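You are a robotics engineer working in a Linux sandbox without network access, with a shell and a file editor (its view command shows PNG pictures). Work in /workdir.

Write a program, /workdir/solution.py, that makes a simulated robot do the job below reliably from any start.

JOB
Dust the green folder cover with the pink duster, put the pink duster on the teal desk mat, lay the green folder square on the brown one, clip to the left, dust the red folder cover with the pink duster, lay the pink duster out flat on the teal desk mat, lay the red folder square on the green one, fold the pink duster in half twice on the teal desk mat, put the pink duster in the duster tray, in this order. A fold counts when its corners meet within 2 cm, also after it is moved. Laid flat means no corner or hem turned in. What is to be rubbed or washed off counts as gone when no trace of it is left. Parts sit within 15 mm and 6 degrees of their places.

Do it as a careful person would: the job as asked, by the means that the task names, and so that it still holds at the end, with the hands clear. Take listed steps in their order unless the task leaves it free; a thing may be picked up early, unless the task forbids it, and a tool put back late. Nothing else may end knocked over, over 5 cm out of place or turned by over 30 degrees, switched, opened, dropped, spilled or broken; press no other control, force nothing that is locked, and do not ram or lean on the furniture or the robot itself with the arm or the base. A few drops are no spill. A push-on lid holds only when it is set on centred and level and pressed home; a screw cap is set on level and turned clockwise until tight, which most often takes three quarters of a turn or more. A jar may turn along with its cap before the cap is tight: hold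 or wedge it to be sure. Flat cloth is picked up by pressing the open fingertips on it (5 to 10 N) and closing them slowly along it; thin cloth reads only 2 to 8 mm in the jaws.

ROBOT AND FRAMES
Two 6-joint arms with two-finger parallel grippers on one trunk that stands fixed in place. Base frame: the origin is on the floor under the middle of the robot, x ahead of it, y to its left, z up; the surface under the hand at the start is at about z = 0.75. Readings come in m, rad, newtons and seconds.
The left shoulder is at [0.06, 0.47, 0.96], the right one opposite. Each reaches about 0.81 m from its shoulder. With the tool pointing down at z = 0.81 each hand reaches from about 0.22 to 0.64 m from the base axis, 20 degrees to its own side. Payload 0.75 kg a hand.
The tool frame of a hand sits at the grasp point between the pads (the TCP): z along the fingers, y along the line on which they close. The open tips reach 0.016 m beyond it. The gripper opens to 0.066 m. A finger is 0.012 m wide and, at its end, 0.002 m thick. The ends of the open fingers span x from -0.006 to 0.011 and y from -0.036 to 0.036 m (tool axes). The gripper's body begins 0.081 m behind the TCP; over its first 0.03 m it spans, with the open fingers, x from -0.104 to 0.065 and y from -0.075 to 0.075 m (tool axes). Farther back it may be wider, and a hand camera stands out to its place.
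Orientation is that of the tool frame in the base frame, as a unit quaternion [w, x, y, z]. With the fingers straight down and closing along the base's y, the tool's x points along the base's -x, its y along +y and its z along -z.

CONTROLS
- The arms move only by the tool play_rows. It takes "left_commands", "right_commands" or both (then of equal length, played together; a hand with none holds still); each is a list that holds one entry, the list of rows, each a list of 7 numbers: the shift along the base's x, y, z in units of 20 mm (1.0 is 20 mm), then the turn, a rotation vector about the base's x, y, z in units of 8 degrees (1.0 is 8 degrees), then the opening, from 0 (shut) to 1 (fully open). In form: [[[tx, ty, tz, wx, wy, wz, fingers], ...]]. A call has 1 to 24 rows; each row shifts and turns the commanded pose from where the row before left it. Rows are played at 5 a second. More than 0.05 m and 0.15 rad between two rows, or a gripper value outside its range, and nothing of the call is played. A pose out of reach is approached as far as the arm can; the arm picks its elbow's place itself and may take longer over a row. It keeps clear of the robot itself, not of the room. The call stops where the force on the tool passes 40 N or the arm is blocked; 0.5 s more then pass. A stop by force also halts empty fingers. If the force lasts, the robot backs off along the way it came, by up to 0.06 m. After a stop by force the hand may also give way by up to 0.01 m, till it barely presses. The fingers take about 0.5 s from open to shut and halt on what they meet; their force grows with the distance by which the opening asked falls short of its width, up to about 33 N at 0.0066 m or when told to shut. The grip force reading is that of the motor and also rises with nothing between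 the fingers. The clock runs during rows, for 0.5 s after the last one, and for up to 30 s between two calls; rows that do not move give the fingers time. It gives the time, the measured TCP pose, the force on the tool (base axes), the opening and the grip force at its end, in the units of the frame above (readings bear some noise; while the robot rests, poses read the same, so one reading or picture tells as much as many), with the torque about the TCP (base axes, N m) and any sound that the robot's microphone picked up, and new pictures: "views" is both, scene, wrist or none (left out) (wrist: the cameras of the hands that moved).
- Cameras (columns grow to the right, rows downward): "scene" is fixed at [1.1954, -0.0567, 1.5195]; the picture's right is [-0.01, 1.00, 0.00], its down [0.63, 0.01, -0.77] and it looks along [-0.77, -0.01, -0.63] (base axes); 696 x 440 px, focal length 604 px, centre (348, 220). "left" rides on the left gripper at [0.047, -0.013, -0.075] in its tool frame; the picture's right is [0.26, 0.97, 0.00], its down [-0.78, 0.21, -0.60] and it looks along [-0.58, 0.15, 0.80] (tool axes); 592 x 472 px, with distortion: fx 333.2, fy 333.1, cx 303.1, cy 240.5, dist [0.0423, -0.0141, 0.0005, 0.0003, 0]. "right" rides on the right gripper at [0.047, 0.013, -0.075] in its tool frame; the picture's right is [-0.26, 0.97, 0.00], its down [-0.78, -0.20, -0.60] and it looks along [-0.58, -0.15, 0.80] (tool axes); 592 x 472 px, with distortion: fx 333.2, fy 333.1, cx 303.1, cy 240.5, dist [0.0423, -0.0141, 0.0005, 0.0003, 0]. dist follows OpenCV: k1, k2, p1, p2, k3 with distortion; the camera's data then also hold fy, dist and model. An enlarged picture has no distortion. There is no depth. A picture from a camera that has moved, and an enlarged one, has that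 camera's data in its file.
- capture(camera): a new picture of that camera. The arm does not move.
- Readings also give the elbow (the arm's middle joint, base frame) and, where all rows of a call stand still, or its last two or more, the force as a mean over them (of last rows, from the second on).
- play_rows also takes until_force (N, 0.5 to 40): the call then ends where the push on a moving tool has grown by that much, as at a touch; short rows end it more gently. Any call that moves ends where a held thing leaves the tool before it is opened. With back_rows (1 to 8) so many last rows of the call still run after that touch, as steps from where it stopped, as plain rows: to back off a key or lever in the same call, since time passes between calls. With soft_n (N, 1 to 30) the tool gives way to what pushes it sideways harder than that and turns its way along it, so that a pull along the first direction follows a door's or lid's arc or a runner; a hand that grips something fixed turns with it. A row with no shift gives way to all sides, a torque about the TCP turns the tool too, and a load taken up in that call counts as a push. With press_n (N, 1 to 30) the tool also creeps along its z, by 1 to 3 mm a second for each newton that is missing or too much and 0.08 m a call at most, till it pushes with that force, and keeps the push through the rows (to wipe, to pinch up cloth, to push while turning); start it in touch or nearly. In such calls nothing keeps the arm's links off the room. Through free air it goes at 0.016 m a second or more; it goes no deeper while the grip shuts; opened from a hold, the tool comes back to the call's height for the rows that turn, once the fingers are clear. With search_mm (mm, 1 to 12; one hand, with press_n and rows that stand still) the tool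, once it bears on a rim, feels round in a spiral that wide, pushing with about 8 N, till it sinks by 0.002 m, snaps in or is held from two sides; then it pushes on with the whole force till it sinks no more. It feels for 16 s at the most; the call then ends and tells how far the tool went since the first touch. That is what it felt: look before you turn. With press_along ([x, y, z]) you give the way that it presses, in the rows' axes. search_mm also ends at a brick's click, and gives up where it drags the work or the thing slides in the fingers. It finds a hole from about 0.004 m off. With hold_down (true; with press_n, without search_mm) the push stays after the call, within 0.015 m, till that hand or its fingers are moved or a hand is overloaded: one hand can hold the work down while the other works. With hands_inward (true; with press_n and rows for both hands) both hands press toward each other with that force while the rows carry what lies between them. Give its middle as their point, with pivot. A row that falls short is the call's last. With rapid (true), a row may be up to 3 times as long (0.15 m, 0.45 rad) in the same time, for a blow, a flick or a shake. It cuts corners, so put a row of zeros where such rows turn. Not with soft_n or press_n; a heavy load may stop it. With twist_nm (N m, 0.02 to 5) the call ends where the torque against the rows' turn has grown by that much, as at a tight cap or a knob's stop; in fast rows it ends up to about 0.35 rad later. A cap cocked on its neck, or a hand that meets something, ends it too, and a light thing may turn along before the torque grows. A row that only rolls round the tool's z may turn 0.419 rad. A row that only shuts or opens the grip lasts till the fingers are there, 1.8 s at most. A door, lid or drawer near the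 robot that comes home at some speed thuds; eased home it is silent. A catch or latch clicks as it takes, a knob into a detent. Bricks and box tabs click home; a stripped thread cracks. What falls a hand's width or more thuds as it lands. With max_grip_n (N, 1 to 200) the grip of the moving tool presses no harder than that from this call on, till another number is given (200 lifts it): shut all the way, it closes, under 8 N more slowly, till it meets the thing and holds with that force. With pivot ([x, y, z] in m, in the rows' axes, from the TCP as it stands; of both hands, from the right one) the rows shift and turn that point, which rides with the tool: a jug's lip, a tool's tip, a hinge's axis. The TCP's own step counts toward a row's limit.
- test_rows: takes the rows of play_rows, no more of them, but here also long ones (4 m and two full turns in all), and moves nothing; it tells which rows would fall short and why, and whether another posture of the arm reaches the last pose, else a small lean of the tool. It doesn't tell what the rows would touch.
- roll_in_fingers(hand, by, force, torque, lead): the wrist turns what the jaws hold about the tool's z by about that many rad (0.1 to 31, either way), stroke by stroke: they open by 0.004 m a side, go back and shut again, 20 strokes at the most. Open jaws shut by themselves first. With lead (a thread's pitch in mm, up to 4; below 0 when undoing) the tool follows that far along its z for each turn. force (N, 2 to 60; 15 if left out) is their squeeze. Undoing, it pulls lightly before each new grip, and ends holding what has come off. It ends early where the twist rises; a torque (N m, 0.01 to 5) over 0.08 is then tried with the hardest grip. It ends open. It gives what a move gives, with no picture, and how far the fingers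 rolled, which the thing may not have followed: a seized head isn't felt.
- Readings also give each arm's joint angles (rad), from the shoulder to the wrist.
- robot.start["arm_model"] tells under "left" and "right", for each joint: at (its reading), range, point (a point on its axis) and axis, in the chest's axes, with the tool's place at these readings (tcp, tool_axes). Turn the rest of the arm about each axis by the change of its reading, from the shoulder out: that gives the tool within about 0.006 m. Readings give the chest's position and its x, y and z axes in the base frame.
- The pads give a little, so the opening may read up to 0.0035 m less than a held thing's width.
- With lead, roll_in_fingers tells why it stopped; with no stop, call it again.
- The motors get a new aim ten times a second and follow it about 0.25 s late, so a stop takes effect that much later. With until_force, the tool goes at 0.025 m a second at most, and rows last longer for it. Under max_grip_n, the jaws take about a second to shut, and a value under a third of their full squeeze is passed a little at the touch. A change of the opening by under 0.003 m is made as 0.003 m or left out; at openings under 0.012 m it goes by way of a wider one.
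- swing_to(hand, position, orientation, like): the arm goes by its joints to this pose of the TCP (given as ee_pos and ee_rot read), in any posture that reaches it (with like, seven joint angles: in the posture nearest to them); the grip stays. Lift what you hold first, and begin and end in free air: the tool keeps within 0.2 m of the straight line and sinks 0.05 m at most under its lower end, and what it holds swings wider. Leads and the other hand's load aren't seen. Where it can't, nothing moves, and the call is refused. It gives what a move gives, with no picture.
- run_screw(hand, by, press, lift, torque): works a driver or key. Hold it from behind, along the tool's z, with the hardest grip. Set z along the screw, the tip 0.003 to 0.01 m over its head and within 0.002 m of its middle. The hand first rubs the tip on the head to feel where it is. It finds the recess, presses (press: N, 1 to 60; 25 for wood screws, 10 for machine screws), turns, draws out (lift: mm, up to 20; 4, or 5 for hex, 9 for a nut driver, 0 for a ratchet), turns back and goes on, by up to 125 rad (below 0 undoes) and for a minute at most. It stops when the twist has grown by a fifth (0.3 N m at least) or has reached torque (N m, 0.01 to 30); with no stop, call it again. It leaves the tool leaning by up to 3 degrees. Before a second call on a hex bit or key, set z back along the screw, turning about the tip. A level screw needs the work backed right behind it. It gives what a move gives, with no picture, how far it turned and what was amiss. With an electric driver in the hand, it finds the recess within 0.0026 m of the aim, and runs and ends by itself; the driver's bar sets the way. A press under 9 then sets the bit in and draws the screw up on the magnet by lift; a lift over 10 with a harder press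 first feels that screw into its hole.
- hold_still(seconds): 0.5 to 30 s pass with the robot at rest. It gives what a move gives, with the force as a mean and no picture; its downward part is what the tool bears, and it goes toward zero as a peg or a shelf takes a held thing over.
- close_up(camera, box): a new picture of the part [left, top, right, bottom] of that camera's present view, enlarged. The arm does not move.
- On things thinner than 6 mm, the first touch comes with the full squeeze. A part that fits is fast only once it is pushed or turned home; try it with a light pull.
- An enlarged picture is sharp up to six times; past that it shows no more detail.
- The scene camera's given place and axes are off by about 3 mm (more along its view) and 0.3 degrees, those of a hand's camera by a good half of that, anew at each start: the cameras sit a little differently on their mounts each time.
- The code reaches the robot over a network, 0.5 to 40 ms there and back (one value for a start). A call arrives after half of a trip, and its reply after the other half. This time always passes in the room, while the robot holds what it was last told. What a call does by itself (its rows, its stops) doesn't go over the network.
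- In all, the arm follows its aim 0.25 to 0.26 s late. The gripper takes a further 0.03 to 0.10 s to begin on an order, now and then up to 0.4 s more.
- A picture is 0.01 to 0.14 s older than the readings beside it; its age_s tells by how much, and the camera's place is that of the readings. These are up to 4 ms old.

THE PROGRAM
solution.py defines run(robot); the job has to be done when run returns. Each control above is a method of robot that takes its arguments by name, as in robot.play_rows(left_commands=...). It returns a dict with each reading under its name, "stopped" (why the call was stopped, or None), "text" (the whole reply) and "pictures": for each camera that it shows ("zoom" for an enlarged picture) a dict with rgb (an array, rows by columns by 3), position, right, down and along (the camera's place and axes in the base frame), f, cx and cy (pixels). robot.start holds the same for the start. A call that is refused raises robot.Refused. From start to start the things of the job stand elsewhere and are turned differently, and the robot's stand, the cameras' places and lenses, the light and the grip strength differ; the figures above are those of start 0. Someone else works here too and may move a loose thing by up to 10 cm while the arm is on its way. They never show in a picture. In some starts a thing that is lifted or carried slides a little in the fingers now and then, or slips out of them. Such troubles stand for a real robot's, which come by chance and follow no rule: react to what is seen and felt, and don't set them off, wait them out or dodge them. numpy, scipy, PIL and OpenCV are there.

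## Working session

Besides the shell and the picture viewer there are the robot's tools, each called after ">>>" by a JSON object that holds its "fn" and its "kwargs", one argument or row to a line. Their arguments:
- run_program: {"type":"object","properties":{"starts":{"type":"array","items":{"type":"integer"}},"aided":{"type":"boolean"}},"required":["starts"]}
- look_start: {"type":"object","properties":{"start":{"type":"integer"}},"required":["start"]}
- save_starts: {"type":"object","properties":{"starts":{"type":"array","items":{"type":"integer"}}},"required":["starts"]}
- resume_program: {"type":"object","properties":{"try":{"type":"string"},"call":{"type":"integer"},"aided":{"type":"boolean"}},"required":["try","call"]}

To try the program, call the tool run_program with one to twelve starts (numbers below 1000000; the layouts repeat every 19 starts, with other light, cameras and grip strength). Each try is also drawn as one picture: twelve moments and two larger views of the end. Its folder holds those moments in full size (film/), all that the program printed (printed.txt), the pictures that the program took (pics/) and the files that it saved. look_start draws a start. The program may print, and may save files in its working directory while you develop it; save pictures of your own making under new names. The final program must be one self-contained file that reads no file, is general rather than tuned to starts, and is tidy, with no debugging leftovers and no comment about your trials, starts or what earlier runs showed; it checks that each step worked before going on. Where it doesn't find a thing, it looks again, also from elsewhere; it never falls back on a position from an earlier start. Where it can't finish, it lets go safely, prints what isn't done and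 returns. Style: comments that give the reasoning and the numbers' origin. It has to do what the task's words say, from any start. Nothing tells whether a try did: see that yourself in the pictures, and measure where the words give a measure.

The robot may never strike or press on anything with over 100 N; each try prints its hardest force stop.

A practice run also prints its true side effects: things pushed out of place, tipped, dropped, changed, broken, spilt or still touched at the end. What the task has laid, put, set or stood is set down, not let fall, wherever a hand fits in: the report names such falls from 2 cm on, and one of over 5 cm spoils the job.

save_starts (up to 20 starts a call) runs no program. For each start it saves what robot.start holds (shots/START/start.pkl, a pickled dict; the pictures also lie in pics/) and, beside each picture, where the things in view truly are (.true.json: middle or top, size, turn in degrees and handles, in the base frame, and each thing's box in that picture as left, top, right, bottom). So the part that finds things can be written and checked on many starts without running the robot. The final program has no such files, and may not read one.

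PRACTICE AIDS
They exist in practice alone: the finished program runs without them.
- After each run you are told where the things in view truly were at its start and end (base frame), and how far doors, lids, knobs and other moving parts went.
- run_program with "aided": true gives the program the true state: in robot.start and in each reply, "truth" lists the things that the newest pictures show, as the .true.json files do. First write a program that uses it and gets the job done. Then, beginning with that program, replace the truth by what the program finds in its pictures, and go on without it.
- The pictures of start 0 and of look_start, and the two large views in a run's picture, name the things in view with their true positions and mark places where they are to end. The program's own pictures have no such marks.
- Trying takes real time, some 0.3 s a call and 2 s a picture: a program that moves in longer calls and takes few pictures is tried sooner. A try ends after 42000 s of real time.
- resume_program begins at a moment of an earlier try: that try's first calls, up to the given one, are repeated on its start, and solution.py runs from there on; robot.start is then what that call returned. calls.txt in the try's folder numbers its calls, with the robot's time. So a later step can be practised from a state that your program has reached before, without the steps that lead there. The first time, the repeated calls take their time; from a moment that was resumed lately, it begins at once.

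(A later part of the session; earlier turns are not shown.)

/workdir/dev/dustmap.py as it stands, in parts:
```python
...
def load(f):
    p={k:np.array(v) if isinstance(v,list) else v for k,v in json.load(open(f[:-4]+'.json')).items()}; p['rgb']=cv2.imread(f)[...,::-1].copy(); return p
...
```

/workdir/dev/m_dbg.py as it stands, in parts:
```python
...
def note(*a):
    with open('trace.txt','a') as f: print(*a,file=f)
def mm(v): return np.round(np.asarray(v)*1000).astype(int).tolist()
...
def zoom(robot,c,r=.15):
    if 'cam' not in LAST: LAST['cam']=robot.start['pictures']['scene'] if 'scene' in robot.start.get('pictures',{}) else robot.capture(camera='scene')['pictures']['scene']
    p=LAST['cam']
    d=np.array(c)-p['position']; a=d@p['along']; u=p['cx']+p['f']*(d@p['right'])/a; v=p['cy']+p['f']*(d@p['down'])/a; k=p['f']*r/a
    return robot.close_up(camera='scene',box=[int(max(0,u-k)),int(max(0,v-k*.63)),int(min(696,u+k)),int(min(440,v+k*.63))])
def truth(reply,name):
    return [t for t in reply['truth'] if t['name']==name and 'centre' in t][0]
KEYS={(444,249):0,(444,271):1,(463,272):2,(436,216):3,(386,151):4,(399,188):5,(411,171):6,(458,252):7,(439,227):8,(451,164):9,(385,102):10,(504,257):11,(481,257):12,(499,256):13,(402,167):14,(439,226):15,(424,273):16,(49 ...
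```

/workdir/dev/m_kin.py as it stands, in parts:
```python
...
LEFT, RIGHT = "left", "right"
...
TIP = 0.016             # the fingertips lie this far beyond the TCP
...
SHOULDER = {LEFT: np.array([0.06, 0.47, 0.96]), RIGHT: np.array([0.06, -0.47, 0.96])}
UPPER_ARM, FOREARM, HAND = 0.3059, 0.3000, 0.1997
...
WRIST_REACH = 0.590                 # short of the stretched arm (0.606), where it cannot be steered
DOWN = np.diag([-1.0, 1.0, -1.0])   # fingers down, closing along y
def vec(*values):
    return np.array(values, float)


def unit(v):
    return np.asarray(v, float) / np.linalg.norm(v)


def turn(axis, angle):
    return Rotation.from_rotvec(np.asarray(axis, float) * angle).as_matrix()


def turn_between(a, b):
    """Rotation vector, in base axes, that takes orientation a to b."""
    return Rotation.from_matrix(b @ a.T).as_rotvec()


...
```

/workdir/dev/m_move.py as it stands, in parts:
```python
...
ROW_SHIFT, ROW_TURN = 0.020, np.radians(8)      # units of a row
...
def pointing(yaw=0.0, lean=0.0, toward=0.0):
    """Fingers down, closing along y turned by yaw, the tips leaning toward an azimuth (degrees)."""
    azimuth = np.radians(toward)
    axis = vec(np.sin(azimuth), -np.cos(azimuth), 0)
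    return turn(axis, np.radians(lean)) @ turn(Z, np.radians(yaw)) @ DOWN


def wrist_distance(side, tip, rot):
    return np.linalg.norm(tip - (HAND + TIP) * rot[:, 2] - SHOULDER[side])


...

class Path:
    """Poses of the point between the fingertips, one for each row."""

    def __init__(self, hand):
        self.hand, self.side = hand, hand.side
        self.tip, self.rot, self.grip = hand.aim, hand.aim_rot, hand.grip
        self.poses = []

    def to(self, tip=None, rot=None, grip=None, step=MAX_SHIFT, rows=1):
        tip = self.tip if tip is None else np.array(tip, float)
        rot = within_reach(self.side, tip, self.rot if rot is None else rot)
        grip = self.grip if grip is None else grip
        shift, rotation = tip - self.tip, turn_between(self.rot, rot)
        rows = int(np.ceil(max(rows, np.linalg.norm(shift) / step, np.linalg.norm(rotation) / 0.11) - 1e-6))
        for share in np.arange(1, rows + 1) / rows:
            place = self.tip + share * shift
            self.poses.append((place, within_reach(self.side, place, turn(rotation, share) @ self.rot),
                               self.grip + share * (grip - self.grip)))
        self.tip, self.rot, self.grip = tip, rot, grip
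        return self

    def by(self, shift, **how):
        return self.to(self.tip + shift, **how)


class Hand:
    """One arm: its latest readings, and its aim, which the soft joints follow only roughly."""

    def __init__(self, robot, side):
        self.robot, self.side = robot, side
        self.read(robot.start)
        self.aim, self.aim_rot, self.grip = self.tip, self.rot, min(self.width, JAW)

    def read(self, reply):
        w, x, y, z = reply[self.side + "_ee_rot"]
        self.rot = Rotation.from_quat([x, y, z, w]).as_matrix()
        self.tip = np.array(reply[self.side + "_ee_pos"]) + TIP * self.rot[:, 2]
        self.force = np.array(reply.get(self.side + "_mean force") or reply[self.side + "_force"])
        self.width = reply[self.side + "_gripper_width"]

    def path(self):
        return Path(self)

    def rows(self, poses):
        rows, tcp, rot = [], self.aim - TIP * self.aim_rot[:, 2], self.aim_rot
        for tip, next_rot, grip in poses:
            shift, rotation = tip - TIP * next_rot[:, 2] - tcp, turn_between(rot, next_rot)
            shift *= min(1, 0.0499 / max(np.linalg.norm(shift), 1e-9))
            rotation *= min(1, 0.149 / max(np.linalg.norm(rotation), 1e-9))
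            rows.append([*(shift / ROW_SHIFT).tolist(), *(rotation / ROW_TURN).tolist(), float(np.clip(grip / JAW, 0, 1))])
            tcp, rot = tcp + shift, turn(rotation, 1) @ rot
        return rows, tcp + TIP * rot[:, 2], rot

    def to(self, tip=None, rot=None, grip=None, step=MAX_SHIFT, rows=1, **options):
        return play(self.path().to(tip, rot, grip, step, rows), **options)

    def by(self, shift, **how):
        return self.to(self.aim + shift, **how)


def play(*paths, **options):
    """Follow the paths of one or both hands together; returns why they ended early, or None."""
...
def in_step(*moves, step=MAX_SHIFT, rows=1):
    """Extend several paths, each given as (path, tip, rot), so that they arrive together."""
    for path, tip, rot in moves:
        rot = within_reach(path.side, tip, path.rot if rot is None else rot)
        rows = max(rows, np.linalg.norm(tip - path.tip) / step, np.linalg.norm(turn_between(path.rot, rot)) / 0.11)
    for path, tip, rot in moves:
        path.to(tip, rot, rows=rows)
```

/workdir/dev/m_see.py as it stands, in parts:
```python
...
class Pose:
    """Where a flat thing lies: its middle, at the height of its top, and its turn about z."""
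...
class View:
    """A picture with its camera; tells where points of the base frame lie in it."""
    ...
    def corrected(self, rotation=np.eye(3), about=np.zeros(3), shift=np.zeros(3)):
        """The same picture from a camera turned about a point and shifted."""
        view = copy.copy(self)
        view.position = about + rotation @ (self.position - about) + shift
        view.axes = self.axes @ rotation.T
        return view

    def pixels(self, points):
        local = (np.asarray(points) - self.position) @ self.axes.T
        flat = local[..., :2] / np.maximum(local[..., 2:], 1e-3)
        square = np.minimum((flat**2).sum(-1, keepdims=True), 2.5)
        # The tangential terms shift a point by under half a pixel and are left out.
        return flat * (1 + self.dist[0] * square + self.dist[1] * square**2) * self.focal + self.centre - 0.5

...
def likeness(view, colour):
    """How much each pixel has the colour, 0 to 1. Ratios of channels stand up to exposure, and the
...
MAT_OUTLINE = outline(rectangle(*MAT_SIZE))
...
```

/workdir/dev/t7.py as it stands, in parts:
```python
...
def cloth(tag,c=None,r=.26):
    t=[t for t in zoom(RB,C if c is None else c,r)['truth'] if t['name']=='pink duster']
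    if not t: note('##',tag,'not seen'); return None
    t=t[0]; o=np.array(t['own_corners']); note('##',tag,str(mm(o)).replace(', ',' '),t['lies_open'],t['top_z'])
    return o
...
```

```bash
cd /workdir
python - <<'E'
import pickle
exec(open('dev/lib.py').read())
for s in (0,16):
    LOG=pickle.load(open(f'runs/009_start{s}/log.pkl','rb'))
    for side in (LEFT,RIGHT):
        n=0
        for sd,aim,rot,l,o in LOG:
            if sd!=side: continue
            w,x,y,z=l[sd+'_ee_rot']; R=Rotation.from_quat([x,y,z,w]).as_matrix(); tip=np.array(l[sd+'_ee_pos'])+TIP*R[:,2]
            if tip[2]<.9 and l['time_s']>45 and n<17:
                n+=1; print(s,sd[0],l['time_s'],np.round(tip*1000),(tip-aim)*1000,np.degrees(turn_between(rot,R)),np.array(l[sd+'_force']),l[sd+'_gripper_width'],o.get('press_n',''))
E
```

```text
0 l 50.4 [406.  43. 764.] [10.7 -0.7  2.7] [-1.5 -0.3  0.3] [ 5.6 -2.8  5.6] 0.0042 
0 l 51.9 [391.  42. 758.] [-3.6 -1.4 -3.3] [-0.1  1.1 -0.2] [-0.2 -1.8  9.6] 0.0651 4
0 l 53.3 [387.  47. 815.] [ -7.9   3.6 -26.3] [ 1.4  2.3 -0.3] [ 0.6 -0.2 -5. ] 0.066 
0 l 60.9 [503.  43. 856.] [ -1.5   3.8 -13.4] [0.3 1.8 0.2] [-13.3  11.8  -0.4] 0.066 
0 l 62.3 [502.  44. 770.] [ -2.9   4.7 -13.6] [0.2 2.  0.6] [-14.4  11.6   1.4] 0.066 
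0 l 63.2 [506.  39. 762.] [ 1.2 -0.4  3.6] [0.2 1.9 0.2] [-14.9  13.4   1.8] 0.066 
0 l 69.6 [515.  34. 759.] [ 9.6 -4.9  0.5] [-1.   0.3  0.6] [-5.3  6.7 10. ] 0.0044 7
0 l 70.7 [510.  36. 759.] [  4.8  -3.4 -13.5] [-0.   1.3  0.2] [-10.6  10.1   2.1] 0.0044 
0 l 72.7 [505.  32. 891.] [  0.   -7.  -33.9] [ 1.2  3.1 -0.6] [ 0.9 -1.1 -5.6] 0.0044 
0 l 76.9 [425.  41. 762.] [16.1 -2.7 -5.6] [-0.9  0.2  1. ] [11.9 -8.8  4.4] 0.0044 
0 l 82.6 [416.  39. 761.] [ 7.1 -5.  -7.2] [-0.2  0.9  0.2] [ 2.1 -0.6  3.3] 0.0304 
0 l 84.0 [409.  42. 820.] [  0.5  -1.3 -27.7] [ 1.4  2.5 -0. ] [ 0.6  0.2 -3.7] 0.0304 
0 r 50.4 [ 399. -217.  760.] [ 4.   0.7 -1.4] [ 0.9  0.9 -0.1] [4.  0.9 6.4] 0.004 
0 r 51.9 [ 397. -216.  757.] [ 1.8  1.  -3.7] [ 0.8  1.1 -0.4] [3.1 0.2 6.6] 0.066 4
0 r 53.3 [ 388. -222.  821.] [ -7.3  -4.  -19.7] [-0.7  3.3  0.1] [-0.7 -1.3 -5.3] 0.066 
0 r 60.9 [ 488. -219.  862.] [-0.6 -0.1 -6.9] [ 0.7  1.4 -0.6] [1.5 0.4 3. ] 0.066 
0 r 62.3 [ 489. -219.  778.] [ 0.2 -0.1 -6.3] [ 0.6  1.5 -0.4] [2.4 0.9 3.1] 0.066 
0 r 63.2 [ 488. -220.  761.] [-0.7 -0.4  3.3] [ 0.6  1.5 -0.4] [2.4 1.1 2.8] 0.066 
0 r 69.6 [ 487. -218.  758.] [-2.   1.4 -0.3] [0.5 1.5 0. ] [-4.9 -2.5  8.8] 0.0075 7
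0 r 70.7 [ 484. -219.  759.] [ -4.8  -0.2 -14.5] [0.1 2.4 0. ] [ 0.5  1.3 -1.6] 0.0073 
0 r 76.9 [ 412. -219.  762.] [ 3.4 -1.3 -5.9] [ 0.3  1.5 -0.5] [10.1  5.  -0.2] 0.0075 
0 r 82.6 [ 408. -219.  761.] [-1.1 -1.1 -6.9] [ 0.2  1.9 -0.3] [2.2 1.9 0.4] 0.0306 
0 r 84.0 [ 402. -222.  830.] [ -6.9  -4.3 -17.9] [-0.6  3.5 -0.1] [-0.3 -0.6 -4.9] 0.0304 
0 r 91.6 [410. -97. 871.] [-0.5 -0.4 -4.2] [0.1 1.7 0.2] [2.1 0.8 3.4] 0.0535 
0 r 92.9 [410. -98. 787.] [-0.5 -0.9 -3.9] [0.1 1.7 0.1] [2.3 2.1 2.6] 0.0535 
0 r 93.9 [411. -97. 767.] [-0.1 -0.5  2.4] [0.2 1.6 0. ] [1.  0.5 3.9] 0.0535 
0 r 95.2 [411. -97. 762.] [-0.1 -0.5 -2.2] [-0.   1.6  0.2] [-0.3 -0.3  6.5] 0.0535 2
0 r 102.2 [411. -96. 757.] [ 0.4  1.2 -1. ] [0.2 1.  0.3] [ 0.2 -1.2  7.4] 0.0059 
0 r 103.6 [ 406. -102.  815.] [ -5.2  -5.6 -23.2] [-1.6  2.8 -0.1] [-1.3 -0.4 -6.2] 0.0053 
16 l 50.4 [379.  39. 764.] [ 4.1 -3.6  2.5] [-1.3 -0.3 -0.3] [ 7.7 -9.6  7.7] 0.0045 
16 l 52.2 [376.  41. 759.] [ 0.7 -1.2 -2.3] [-0.7  0.1 -0. ] [ 4.5 -4.   6.5] 0.0658 4
16 l 53.5 [370.  48. 818.] [ -4.9   5.5 -22.7] [1.4 1.7 0.2] [ 1.1 -0.4 -4.3] 0.0659 
16 l 61.3 [491.  38. 862.] [-1.4  0.9 -7. ] [-0.2  0.4  0.4] [-1.3  1.2  2. ] 0.0659 
16 l 62.7 [487.  39. 777.] [-5.2  2.2 -7. ] [-0.1  1.1  0.4] [-8.5  7.2  2.1] 0.0659 
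16 l 63.6 [491.  35. 763.] [-1.2 -1.8  5.3] [-0.1  1.  -0.1] [-15.2  13.9   6.8] 0.0659 
16 l 70.0 [492.  28. 762.] [ 0.3 -8.5  4.5] [-0.8  0.4 -0.5] [-6.9  6.  10.7] 0.0066 7
16 l 71.1 [491.  30. 763.] [-1.2 -7.2 -9.9] [-0.4  0.8 -0.5] [ 11.1 -11.1   0.4] 0.0062 
16 l 73.3 [490.  33. 898.] [ -2.2  -4.1 -27.1] [ 1.   2.4 -0.7] [ 2.3 -2.  -4.8] 0.0042 
16 l 77.1 [402.  43. 762.] [12.8  0.7 -5.9] [-0.4 -0.1  0.6] [10.9 -9.9  1. ] 0.0042 
16 l 78.3 [394.  42. 761.] [ 4.6 -0.2 -7.4] [0.1 0.6 0.2] [ 5.4 -5.7  3.8] 0.0299 
16 l 79.7 [391.  45. 826.] [  2.    2.  -21.8] [1.2 1.7 0.2] [ 1.6 -1.2 -4.9] 0.0301 
16 r 50.4 [ 378. -219.  760.] [ 2.8 -0.6 -0.7] [0.6 1.1 0. ] [ 4.2 -2.   9.8] 0.0045 
16 r 52.2 [ 372. -217.  758.] [-3.4  1.2 -3.3] [0.2 1.7 0.2] [-1.9 -0.8  4.4] 0.0659 4
16 r 53.5 [ 365. -222.  824.] [-10.3  -3.2 -17.2] [-0.8  3.2  0.3] [-0.6 -0.8 -3.8] 0.0659 
16 r 61.3 [ 483. -222.  862.] [-3.  -0.6 -6.8] [ 0.3  1.9 -0.6] [ 2.1 -0.1  3. ] 0.0659 
16 r 62.7 [ 482. -223.  777.] [-3.7 -1.9 -6.7] [ 0.2  1.8 -0.6] [1.4 0.7 2.6] 0.0659 
16 r 63.6 [ 480. -224.  759.] [-5.4 -2.7  0.8] [-0.4  2.5 -0.7] [-9.1 -6.   3.9] 0.0659 
16 r 70.0 [ 488. -221.  757.] [ 1.7  0.1 -0.7] [ 0.5  1.3 -0.3] [-3.5 -3.7  8.8] 0.0067 7
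16 r 71.1 [ 484. -222.  758.] [ -2.2  -1.4 -15. ] [-0.1  2.4 -0.3] [ 3.3  0.3 -2.9] 0.0066 
16 r 77.1 [ 393. -217.  762.] [ 3.6  1.1 -5.9] [ 0.3  1.6 -0.2] [6.9 3.6 1.8] 0.0067 
16 r 78.3 [ 390. -217.  761.] [ 1.2  1.4 -7. ] [ 0.2  1.8 -0.2] [4.3 1.3 1.6] 0.0298 
16 r 79.7 [ 384. -221.  830.] [ -5.3  -2.7 -17.9] [-0.8  3.2 -0.2] [-0.1 -1.8 -4.8] 0.0298 
16 r 86.0 [421. -94. 871.] [-0.1  1.4 -6.6] [ 0.9 -0.1  0.2] [1.4 0.5 2.8] 0.0658 
16 r 87.3 [421. -94. 787.] [ 0.2  0.8 -5.7] [ 0.9 -0.1  0.1] [0.8 1.1 2.3] 0.0658 
16 r 88.3 [421. -94. 768.] [-0.1  0.6  1.4] [ 0.9 -0.2  0.1] [2.  1.8 2.8] 0.0658 
16 r 91.9 [427. -97. 758.] [ 5.6 -2.5 -9.3] [ 1.1 -0.7 -0.6] [ -7.5 -12.1  14.4] 0.004 12
16 r 92.8 [426. -98. 759.] [  4.5  -3.  -23.4] [ 0.8 -0.5 -0.6] [ 2.2 -0.2  2.1] 0.0038 
16 r 99.9 [433.  13. 758.] [  4.3  -9.  -17.5] [-0.2  0.4 -0.4] [-12.1 -18.6  11.8] 0.0042 
```

```bash
cd /workdir; python - <<'E'
import re
s=open('dev/m_move.py').read()
a=s.index('def wrist_distance'); b=s.index('class Path')
s=s[:a]+s[b:]
s=s.replace("rot = within_reach(self.side, tip, self.rot if rot is None else rot)","rot = self.hand.within_reach(tip, self.rot if rot is None else rot)")
s=s.replace("self.poses.append((place, within_reach(self.side, place, turn(rotation, share) @ self.rot),","self.poses.append((place, self.hand.within_reach(place, turn(rotation, share) @ self.rot),")
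s=s.replace("rot = within_reach(path.side, tip, path.rot if rot is None else rot)","rot = path.hand.within_reach(tip, path.rot if rot is None else rot)")
s=s.replace('''    """One arm: its latest readings, and its aim, which the soft joints follow only roughly."""

    def __init__(self, robot, side):
        self.robot, self.side = robot, side
''','''    """One arm: where it is, and its aim, which the soft joints follow only roughly.
    Both are true poses, that is the readings corrected by the hand's tilt and shift."""

    def __init__(self, robot, side):
        self.robot, self.side = robot, side
        self.tilt, self.shift = np.eye(3), np.zeros(3)
''')
s=s.replace('''        self.rot = Rotation.from_quat([x, y, z, w]).as_matrix()
        self.tip = np.array(reply[self.side + "_ee_pos"]) + TIP * self.rot[:, 2]
''','''        self.rot = self.tilt @ Rotation.from_quat([x, y, z, w]).as_matrix()
        self.tip = reply[self.side + "_ee_pos"] + self.shift + TIP * self.rot[:, 2]
        self.picture = reply.get("pictures", {}).get(self.side)
''')
s=s.replace('''    def path(self):
''','''    @property
    def tcp(self):
        return self.tip - TIP * self.rot[:, 2]

    def view(self):
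        """What the hand's camera sees now."""
        if self.picture is None:
            self.picture = self.robot.capture(camera=self.side)["pictures"][self.side]
        return View(self.picture).corrected(self.tilt, self.tcp - self.shift, self.shift)

    def correct(self, rotation, shift):
        """Take note that the hand truly stands turned about its TCP and shifted by this much more."""
        self.tip = self.tip + shift + TIP * (rotation @ self.rot - self.rot)[:, 2]
        self.aim = self.aim + shift + TIP * (rotation @ self.aim_rot - self.aim_rot)[:, 2]
        self.rot, self.aim_rot = rotation @ self.rot, rotation @ self.aim_rot
        self.tilt, self.shift = rotation @ self.tilt, self.shift + shift

    def within_reach(self, tip, rot, axis=None, reach=WRIST_REACH):
        """The orientation, leant outward (about axis, if given) no more than reaching the tip needs."""
        to_tip = tip - self.shift - SHOULDER[self.side]
        best = np.cross(rot[:, 2], to_tip)
        axis = unit(best) if axis is None else unit(axis) * np.sign(axis @ best)
        leant = Rotation.from_rotvec(np.outer(np.radians(np.arange(0, 75, 0.5)), axis)).as_matrix() @ rot
        distances = np.linalg.norm(to_tip - TIP * leant[:, :, 2] - HAND * leant[:, :, 2] @ self.tilt, axis=1)
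        good = np.flatnonzero(distances <= reach)
        return leant[good[0] if len(good) else distances.argmin()]

    def path(self):
''')
s=s.replace("*(rotation / ROW_TURN).tolist()","*(rotation @ self.tilt / ROW_TURN).tolist()")
open('dev/m_move.py','w').write(s)
s=open('dev/m_see.py').read()
s+='''

# The open fingers as the right hand's camera sees them (pixels); the left hand's are their mirror image.
FINGERS = ([(0, 285), (190, 192), (205, 225), (155, 472), (0, 472)], [(405, 128), (606, 135), (606, 472), (580, 472), (405, 170)])


def without_fingers(image, side):
    mask = np.zeros(image.shape, np.uint8)
    for finger in map(np.array, FINGERS):
        cv2.fillPoly(mask, [(finger if side == RIGHT else (606, 0) + finger * (-1, 1)).astype(np.int32)], 1)
    return np.where(cv2.dilate(mask, np.ones((25, 25), np.uint8)), np.nan, image)


def find_edges(view, image, points, normals, reach):
    """For each outline point, the pixel along its normal where the image falls off most steeply."""
    uv = view.pixels(points)
    along = view.pixels(points + 0.001 * np.cross(Z, normals)) - uv
    across = along[:, ::-1] * (1, -1) / (np.linalg.norm(along, axis=1, keepdims=True) + 1e-12)
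    across *= np.sign((across * (view.pixels(points + 0.001 * normals) - uv)).sum(1, keepdims=True))
    steps = np.arange(-reach - 3, reach + 4.0)
    line = uv[:, None] + steps[None, :, None] * across[:, None]
    profile = ndimage.map_coordinates(image, [line[..., 1], line[..., 0]], order=1, cval=np.nan)
    fall = np.nan_to_num(sum(profile[:, i:i - 6] - profile[:, 6 - i:len(steps) - i] for i in range(3))) / 3
    steps = steps[3:-3]
    best = (fall - 0.002 * np.abs(steps)).argmax(1)
    found = (fall[np.arange(len(best)), best] > 0.45) & ((points - view.position) @ view.axes[2] > 0.03)
    weight = np.where(np.abs(steps - steps[best][:, None]) <= 2, np.maximum(fall - 0.3, 0), 0)
    offset = (weight * steps).sum(1) / (weight.sum(1) + 1e-9)
    return found, (uv + offset[:, None] * across)[found], across[found]


def fit_camera(view, image, pose, shape, tcp, doubt):
    """Shift and turn of a hand that bring a known outline onto the edges in its picture, and the number of
    edge points that agree. doubt is how far off (m, rad) the hand may be; it settles what the edges leave open."""
    points, normals = pose.middle + shape[0] @ pose.axes.T, shape[1] @ pose.axes.T
    doubt, change = np.repeat(doubt, 3), np.zeros(6)

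    def moved(change):
        return view.corrected(turn(change[3:], 1), tcp, change[:3])

    for reach in (45, 30, 16, 8, 5, 4):
        found, edges, across = find_edges(moved(change), image, points, normals, reach)

        def misfit(change):
            return np.r_[((moved(change).pixels(points[found]) - edges) * across).sum(1) / 2, change / doubt]

        fit = optimize.least_squares(misfit, change, loss="soft_l1" if reach > 10 else "cauchy", x_scale=doubt)
        change = fit.x
    return turn(change[3:], 1), change[:3], int((np.abs(fit.fun[:-6]) < 0.5).sum())
'''
open('dev/m_see.py','w').write(s)
E
cat > dev/t_base.py <<'E'
def setup(robot):
    global L,R,G,C,RB,MAT
    RB=robot
    L,R=Hand(robot,LEFT),Hand(robot,RIGHT)
    g=truth(robot.start,'green folder'); m=truth(robot.start,'teal desk mat')
    G=np.array(g['centre']); G[2]=.813; MAT=Pose(*m['centre'][:2],.754,np.radians(m['yaw']+90)); C=MAT.middle
    return KEYS[(int(round(G[0]*1000)),int(round(G[1]*1000)))]
def cloth(tag,c=None,r=.26):
    t=[t for t in zoom(RB,C if c is None else c,r)['truth'] if t['name']=='pink duster']
    if not t: note('##',tag,'not seen'); return None
    t=t[0]; o=np.array(t['own_corners']); note('##',tag,str(mm(o)).replace(', ',' '),t['lies_open'],t['top_z'])
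    return o
def park(hs=None):
    play(*[h.path().to(vec(.3,.4 if h is L else -.4,1.02),DOWN) for h in hs or (L,R)])
def calibrate(h):
    first=not getattr(h,'known',False); v=h.view()
    rot,sh,n=fit_camera(v,without_fingers(likeness(v,'teal'),h.side),MAT,MAT_OUTLINE,h.tcp,(.004,.06) if first else (.002,.012))
    note('# cal',h.side,n,mm(sh),np.degrees(Rotation.from_matrix(rot).as_rotvec()).round(1))
    if n>=25: h.correct(rot,sh); h.known=True
def steer(goals,step=.02,**o):
    """goals: (hand,tip,rot); adds the present lag to the aim"""
    ps=[h.path() for h,_,_ in goals]
    in_step(*[(p,t+np.clip(h.aim-h.tip,-.025,.025),h.aim_rot@h.rot.T@r) for p,(h,t,r) in zip(ps,goals)],step=step)
    return play(*ps,**o)
def descend(make,cal=True):
    T=make()
    play(*[h.path().to(t+(.15 if cal else .06)*Z,r,.066 if cal else w).to(t+(.11 if cal else .04)*Z,r,step=.02) for h,t,r,w in T])
    if cal:
        for h,*_ in T: calibrate(h)
        T=make(); play(*[h.path().to(t+.05*Z,r,w,step=.025) for h,t,r,w in T])
    steer([(h,t+.022*Z,r) for h,t,r,w in T],.012)
    steer([(h,t+.004*Z,r) for h,t,r,w in T],.008,views='wrist')
    for h,t,r,w in T: note('# off',h.side,mm(h.tip-t),np.degrees(turn_between(r,h.rot)).round(1))
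    return T
def az(v): return np.degrees(np.arctan2(v[1],v[0]))
def edge_pose(h,hem,inward,yaw,w,d,lean,top):
    t=hem+inward*(d-w/2); s=np.sin(np.radians(lean)); t[2]=max(.754+w/2*s,top-w/2*s)
    r=pointing(yaw,lean,az(inward)); r=h.within_reach(t+.02*Z,r,r[:,1],.575)
    return (h,t,r,w)
def shut(hs,press,rows=2):
    play(*[h.path().to(rows=3).to(grip=0,rows=rows) for h in hs],press_n=press,press_along=[0,0,-1],views='wrist')
def pinch(make,press,good,tries=4):
    todo=None
    for k in range(tries):
        o=cloth('look')
        T=descend(lambda:[t for t in make(o,k) if todo is None or t[0] in todo],cal=k==0)
        hs=[t[0] for t in T]; shut(hs,press+k)
        for h,t,r,w in T: h.held=r; note('# drift',h.side,mm(h.tip-t))
        play(*[h.path().to(h.tip+.045*Z,step=.015) for h in hs],views='wrist'); o=cloth('after')
        note('## widths',[round(h.width*1000,1) for h in hs])
        todo=[h for h in hs if not good(h,o)]
        if not todo: return True
        play(*[h.path().by(-.035*Z-.01*unit((o.mean(0)-h.tip)*vec(1,1,0)),step=.015).to(grip=.04).by(.06*Z) for h in todo])
    return False
def follow(ends,way,axis,step=.025):
    ps=[h.path() for h,_,_ in ends]
    for b,z in way: in_step(*[(p,e+axis*b+z*Z,r) for p,(h,e,r) in zip(ps,ends)],step=step)
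    return play(*ps)
def flat(v): return unit(v*vec(1,1,0))
def gap(o): return max(np.linalg.norm((a-b)[:2]) for a in o for b in o)
E
cat > dev/t8.py <<'E'
S=.02
def place(goal,tag):
    o=cloth('over'+tag); steer([(h,t+.014*Z,r) for h,t,r in goal(o)],.012)
    o=cloth('low'+tag); T=goal(o); steer(T,.008,views='wrist'); cloth('down'+tag)
    for h,t,r in T: note('# off',h.side,mm(h.tip-t))
def nudge(h,at,by,z,yaw):
    at=vec(at[0],at[1],z); r=h.within_reach(at+.02*Z,pointing(yaw),None,.575)
    play(h.path().to(at+.07*Z,r,0).to(at+.035*Z,step=.02)); steer([(h,at+.012*Z,r)],.012); steer([(h,at-.002*Z,r)],.008)
    a=h.tip; goal=a+by; steer([(h,goal,r)],.006); 
    if np.linalg.norm((goal-h.tip)[:2])>.003: steer([(h,vec(*goal[:2],h.tip[2]),r)],.006)
    note('## nudged',mm(by),mm(h.tip-a),mm(h.tip[2]),h.force); play(h.path().by(.06*Z,step=.02))
def fold1(kind,w,d,lean):
    def near(o,k):
        left=flat(o[0]-o[1]); ahead=np.cross(left,Z)
        return [edge_pose(h,c-g*left*S,ahead,az(ahead)-g*90,w+.004*k,d+.004*k,lean,.760) for h,c,g in((L,o[0],1),(R,o[1],-1))]
    if not pinch(near,6,lambda h,o:h.width>.002): return None
    n=.27-d; span=.297-2*S
    x0=C[0]-.125; ends=[(L,vec(x0,C[1]+span/2+.004,.757),L.held),(R,vec(x0,C[1]-span/2-.004,.757),R.held)]
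    if kind=='Z':
        follow(ends,[(.05,.14),(.04,n+.07),(-.04,n+.06)],X,.035); cloth('hang',C+.1*Z,.3)
        follow(ends,[(-.04,n+.025),(0,n),(.54*n,.72*n),(.8*n,.42*n),(.86*n,.3*n)],X); cloth('flipped')
        follow(ends,[(.55*n,.4*n),(d+.045,.075),(d+.015,.05)],X)
        def goal(o):
            left=flat(o[3]-o[2]); ahead=np.cross(left,Z); mid=(o[3]+o[2])/2
            return [(h,vec(*(c+ahead*(d-.002)+g*left*(span/2-np.linalg.norm(c-mid)))[:2],.767),h.held) for h,c,g in((L,o[3],1),(R,o[2],-1))]
        place(goal,'1')
        play(*[h.path().to(h.aim-X*w/2,grip=w,rows=4) for h in(L,R)],views='wrist')
    else:
        follow(ends,[(-.04,.06),(-.02,.14)],X); o=cloth('drag'); far=(o[2][0]+o[3][0])/2-x0
        follow(ends,[(far-.1,.13),(far-d-.02,.09),(far-d-.005,.05)],X)
        def goal(o):
            left=flat(o[3]-o[2]); ahead=np.cross(left,Z); mid=(o[3]+o[2])/2
            return [(h,vec(*(c-ahead*(d-.002)+g*left*(span/2-np.linalg.norm(c-mid)))[:2],.771),h.held) for h,c,g in((L,o[3],1),(R,o[2],-1))]
        place(goal,'1')
        play(*[h.path().to(h.aim+X*.015,grip=.03,rows=3) for h in(L,R)],views='wrist'); cloth('opened')
        play(*[h.path().by(X*(d+.01),step=.012) for h in(L,R)],views='wrist')
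    play(*[h.path().by(.09*Z,step=.025) for h in(L,R)],views='wrist'); o=cloth('fold1')
    note('## gaps1',mm(o[0]-o[3]),mm(o[1]-o[2]))
    for h,a,b,g in((L,0,3,1),(R,1,2,-1)):
        e=(o[b]-o[a])*vec(1,1,0)
        if .007<np.linalg.norm(e)<.06:
            nudge(h,o[a]+(X if kind=='Z' else -X)*.035-g*.03*Y,e,.765,-g*90); o=cloth('nudged'); note('## gaps1',mm(o[0]-o[3]),mm(o[1]-o[2]))
    park([L]); return 1 if kind=='Z' else -1
def fold2(kind,sx,w,d,lean,e):
    def end(o,k):
        left=flat(o[0]+o[3]-o[1]-o[2]); ahead=np.cross(left,Z); c=(o[1]+o[2])/2
        return [edge_pose(R,c+ahead*sx*e,left,az(ahead),w+.004*k,d+.004*k,lean,.766)]
    before=cloth('strip')
    def both(h,o):
        if h.width<.002: return False
        play(h.path().by(vec(0,.01,.05),step=.02),views='wrist'); o=cloth('test')
        if min(o[1][2],o[2][2])>.775: return True
        play(h.path().by(vec(0,-.01,-.05),step=.02)); return False
    if not pinch(end,8,both): return False
    n=.297-d
    if kind=='Z':
        ends=[(R,vec(R.aim[0],C[1]-.10,.76),R.held)]
        follow(ends,[(.03,.2),(.03,n+.08),(-.045,n+.07)],Y,.035); cloth('hang',C+.1*Z,.3)
        follow(ends,[(-.045,n+.025),(0,n),(.54*n,.72*n),(.8*n,.42*n),(.86*n,.32*n)],Y); cloth('flipped')
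        follow(ends,[(.55*n,.42*n),(d+.05,.09),(d+.015,.065)],Y)
        place(lambda o:[(R,vec(*((o[0]+o[3])/2+Y*(d-.002)+X*sx*e)[:2],.778),R.held)],'2')
        play(R.path().to(R.aim-Y*w/2,grip=w,rows=4),views='wrist')
    else:
        c=(before[0]+before[3])/2; ends=[(R,vec(R.aim[0],c[1],.76),R.held)]
        follow(ends,[(-.2,.14),(-.13,.15),(-d-.025,.11),(-d-.005,.065)],Y)
        place(lambda o:[(R,vec(*((o[0]+o[3])/2-Y*(d+.004)+X*sx*e)[:2],.783),R.held)],'2')
        play(R.path().to(R.aim+Y*.018,grip=.036,rows=3),views='wrist'); cloth('opened')
        play(R.path().by(Y*(d+.012),step=.012),views='wrist')
    play(R.path().by(.09*Z,step=.025),views='wrist'); park([R]); o=cloth('fold2')
    note('## gaps2',mm(o-o.mean(0)),mm(gap(o))); return mm(gap(o))
def run(robot):
    s=setup(robot); A,B,Cc=(.04,.03,7),(.032,.023,9),(.052,.04,5)
    a,b,c,d=(.05,.038,11),(.04,.03,15),(.06,.048,9),(.036,.024,22)
    V={0:('Z',A,'Z',a,.065),1:('Z',B,'Z',b,.065),2:('Z',Cc,'Z',c,.045),3:('Z',A,'Z',d,.045),5:('Z',B,'D',b,.06),6:('Z',Cc,'Z',a,.03),
       7:('D',A,'Z',b,.045),8:('D',B,'D',a,.045),9:('D',B,'D',d,.065),16:('Z',A,'Z',c,.065)}
    k1,g1,k2,g2,e=V[s]; park()
    sx=fold1(k1,*g1)
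    print(sx and fold2(k2,sx,*g2,e))
E
cat > dev/build.sh <<'E'
#!/bin/sh
cd /workdir; cat dev/m_kin.py dev/m_move.py dev/m_see.py dev/m_dbg.py dev/t_base.py dev/$1.py > solution.py; python -m py_compile solution.py
E
chmod +x dev/build.sh; dev/build.sh t8
cat > dev/fake.py <<'E'
# dry run of solution.py against a kinematic stand-in, only to catch coding errors and reach problems
import sys,pickle,json,os,glob,numpy as np
from scipy.spatial.transform import Rotation as Ro
sys.path.insert(0,'/workdir'); os.makedirs('/tmp/fake',exist_ok=True); os.chdir('/tmp/fake')
for f in glob.glob('*'): os.remove(f)
class Fake:
    class Refused(Exception): pass
    def __init__(s,n):
        s.start=pickle.load(open(f'/workdir/shots/{n}/start.pkl','rb')); s.start['truth']=sum([json.load(open(f'/workdir/shots/{n}/pics/000_{c}.true.json'))['things'] for c in('scene','left','right')],[])
        s.r=dict(s.start); s.r.update(stopped=None,text='')
    def play_rows(s,left_commands=None,right_commands=None,**o):
        for h,c in(('left',left_commands),('right',right_commands)):
            if not c: continue
            assert 1<=len(c[0])<=24
            for row in c[0]:
                row=np.array(row); assert np.isfinite(row).all() and np.linalg.norm(row[:3])<=2.5 and np.linalg.norm(row[3:6])*np.radians(8)<=.15
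                s.r[h+'_ee_pos']=list(s.r[h+'_ee_pos']+row[:3]*.02); q=np.array(s.r[h+'_ee_rot'])
                s.r[h+'_ee_rot']=list((Ro.from_rotvec(row[3:6]*np.radians(8))*Ro.from_quat(q[[1,2,3,0]])).as_quat()[[3,0,1,2]]); s.r[h+'_gripper_width']=max(row[6]*.066,.005)
        s.r['time_s']+=.5+.2*len((left_commands or right_commands)[0]); return dict(s.r)
    def capture(s,**k): return dict(s.r)
    def hold_still(s,**k): return dict(s.r)
    def close_up(s,**k): return dict(s.r,pictures={'zoom':s.start['pictures'][k['camera']]})
import solution
for n in sys.argv[1:]:
    f=Fake(int(n)); solution.run(f); print(n,'t',round(f.r['time_s']))
E
sed 's/>.775: return True/>.7: return True/' solution.py > /tmp/s.py; cp solution.py /tmp/keep.py; cp /tmp/s.py solution.py; python dev/fake.py 0 8; cp /tmp/keep.py solution.py; tail -30 /tmp/fake/trace.txt | cut -c1-130
```

```text
396
0 t 64
395
8 t 49
park:472 t=25.9 l [300 400 1020] e=[0 0 0] ln=0 F=[1 0 -1] w=30.0 g=0 
## strip [[362 58 758] [363 -234 757] [633 -230 757] [630 48 757]] 0.98 0.778
## look [[362 58 758] [363 -234 757] [633 -230 757] [630 48 757]] 0.98 0.778
descend:485 t=29.8 r [453 -219 871] e=[0 0 0] ln=11 F=[0 0 1] w=66.0 g=0 
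# cal right 112 [0, 1, 0] [ 0.  0. -0.]
descend:488 t=30.9 r [453 -219 811] e=[0 0 0] ln=11 F=[0 0 1] w=50.0 g=0 
steer:482 t=32.0 r [453 -219 783] e=[0 0 0] ln=11 F=[0 0 1] w=50.0 g=0 
steer:482 t=33.1 r [453 -219 765] e=[0 0 0] ln=11 F=[0 0 1] w=50.0 g=0 
# off right [0, 0, 4] [-0. -0. -0.]
shut:499 t=34.6 r [453 -219 765] e=[0 0 0] ln=11 F=[0 0 1] w=5.0 g=0 
# drift right [0, 0, 4]
pinch:507 t=35.7 r [453 -219 810] e=[0 0 0] ln=11 F=[0 0 1] w=5.0 g=0 
## after [[362 58 758] [363 -234 757] [633 -230 757] [630 48 757]] 0.98 0.778
## widths [5.0]
both:569 t=36.8 r [453 -209 860] e=[0 0 0] ln=11 F=[0 0 1] w=5.0 g=0 
## test [[362 58 758] [363 -234 757] [633 -230 757] [630 48 757]] 0.98 0.778
follow:516 t=39.7 r [453 10 825] e=[0 0 0] ln=11 F=[0 0 1] w=5.0 g=0 
## over2 [[362 58 758] [363 -234 757] [633 -230 757] [630 48 757]] 0.98 0.778
steer:482 t=40.8 r [451 11 797] e=[0 0 0] ln=11 F=[0 0 1] w=5.0 g=0 
## low2 [[362 58 758] [363 -234 757] [633 -230 757] [630 48 757]] 0.98 0.778
steer:482 t=41.7 r [451 11 783] e=[0 0 0] ln=11 F=[0 0 1] w=5.0 g=0 
## down2 [[362 58 758] [363 -234 757] [633 -230 757] [630 48 757]] 0.98 0.778
# off right [0, 0, 0]
fold2:585 t=42.8 r [451 29 783] e=[0 0 0] ln=13 F=[0 0 1] w=36.0 g=0 
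## opened [[362 58 758] [363 -234 757] [633 -230 757] [630 48 757]] 0.98 0.778
fold2:586 t=44.3 r [451 79 783] e=[0 0 0] ln=23 F=[0 0 1] w=36.0 g=0 
fold2:587 t=45.6 r [451 79 873] e=[0 0 0] ln=25 F=[0 0 1] w=36.0 g=0 
park:472 t=48.5 r [300 -400 1020] e=[0 0 0] ln=nan F=[0 0 1] w=36.0 g=0 
## fold2 [[362 58 758] [363 -234 757] [633 -230 757] [630 48 757]] 0.98 0.778
## gaps2 [[-135, 148, 1], [-134, -145, 0], [136, -140, 0], [133, 138, 0]] 395/workdir/solution.py:450: RuntimeWarning: invalid value encountered in arccos
  note(f"{f.f_code.co_name[:10]}:{f.f_lineno} t={l['time_s']:.1f} {s[0]} {mm(h.tip)} e={mm(h.tip-h.aim)} ln={np.degrees(np.arccos(-h.rot[2,2])):.0f} F={np.round(h.force).astype(int).tolist()} w={h.width*1000:.1f} g={l[s+'_grasp_force']:.0f} {extra}".replace(', ',' '))
```

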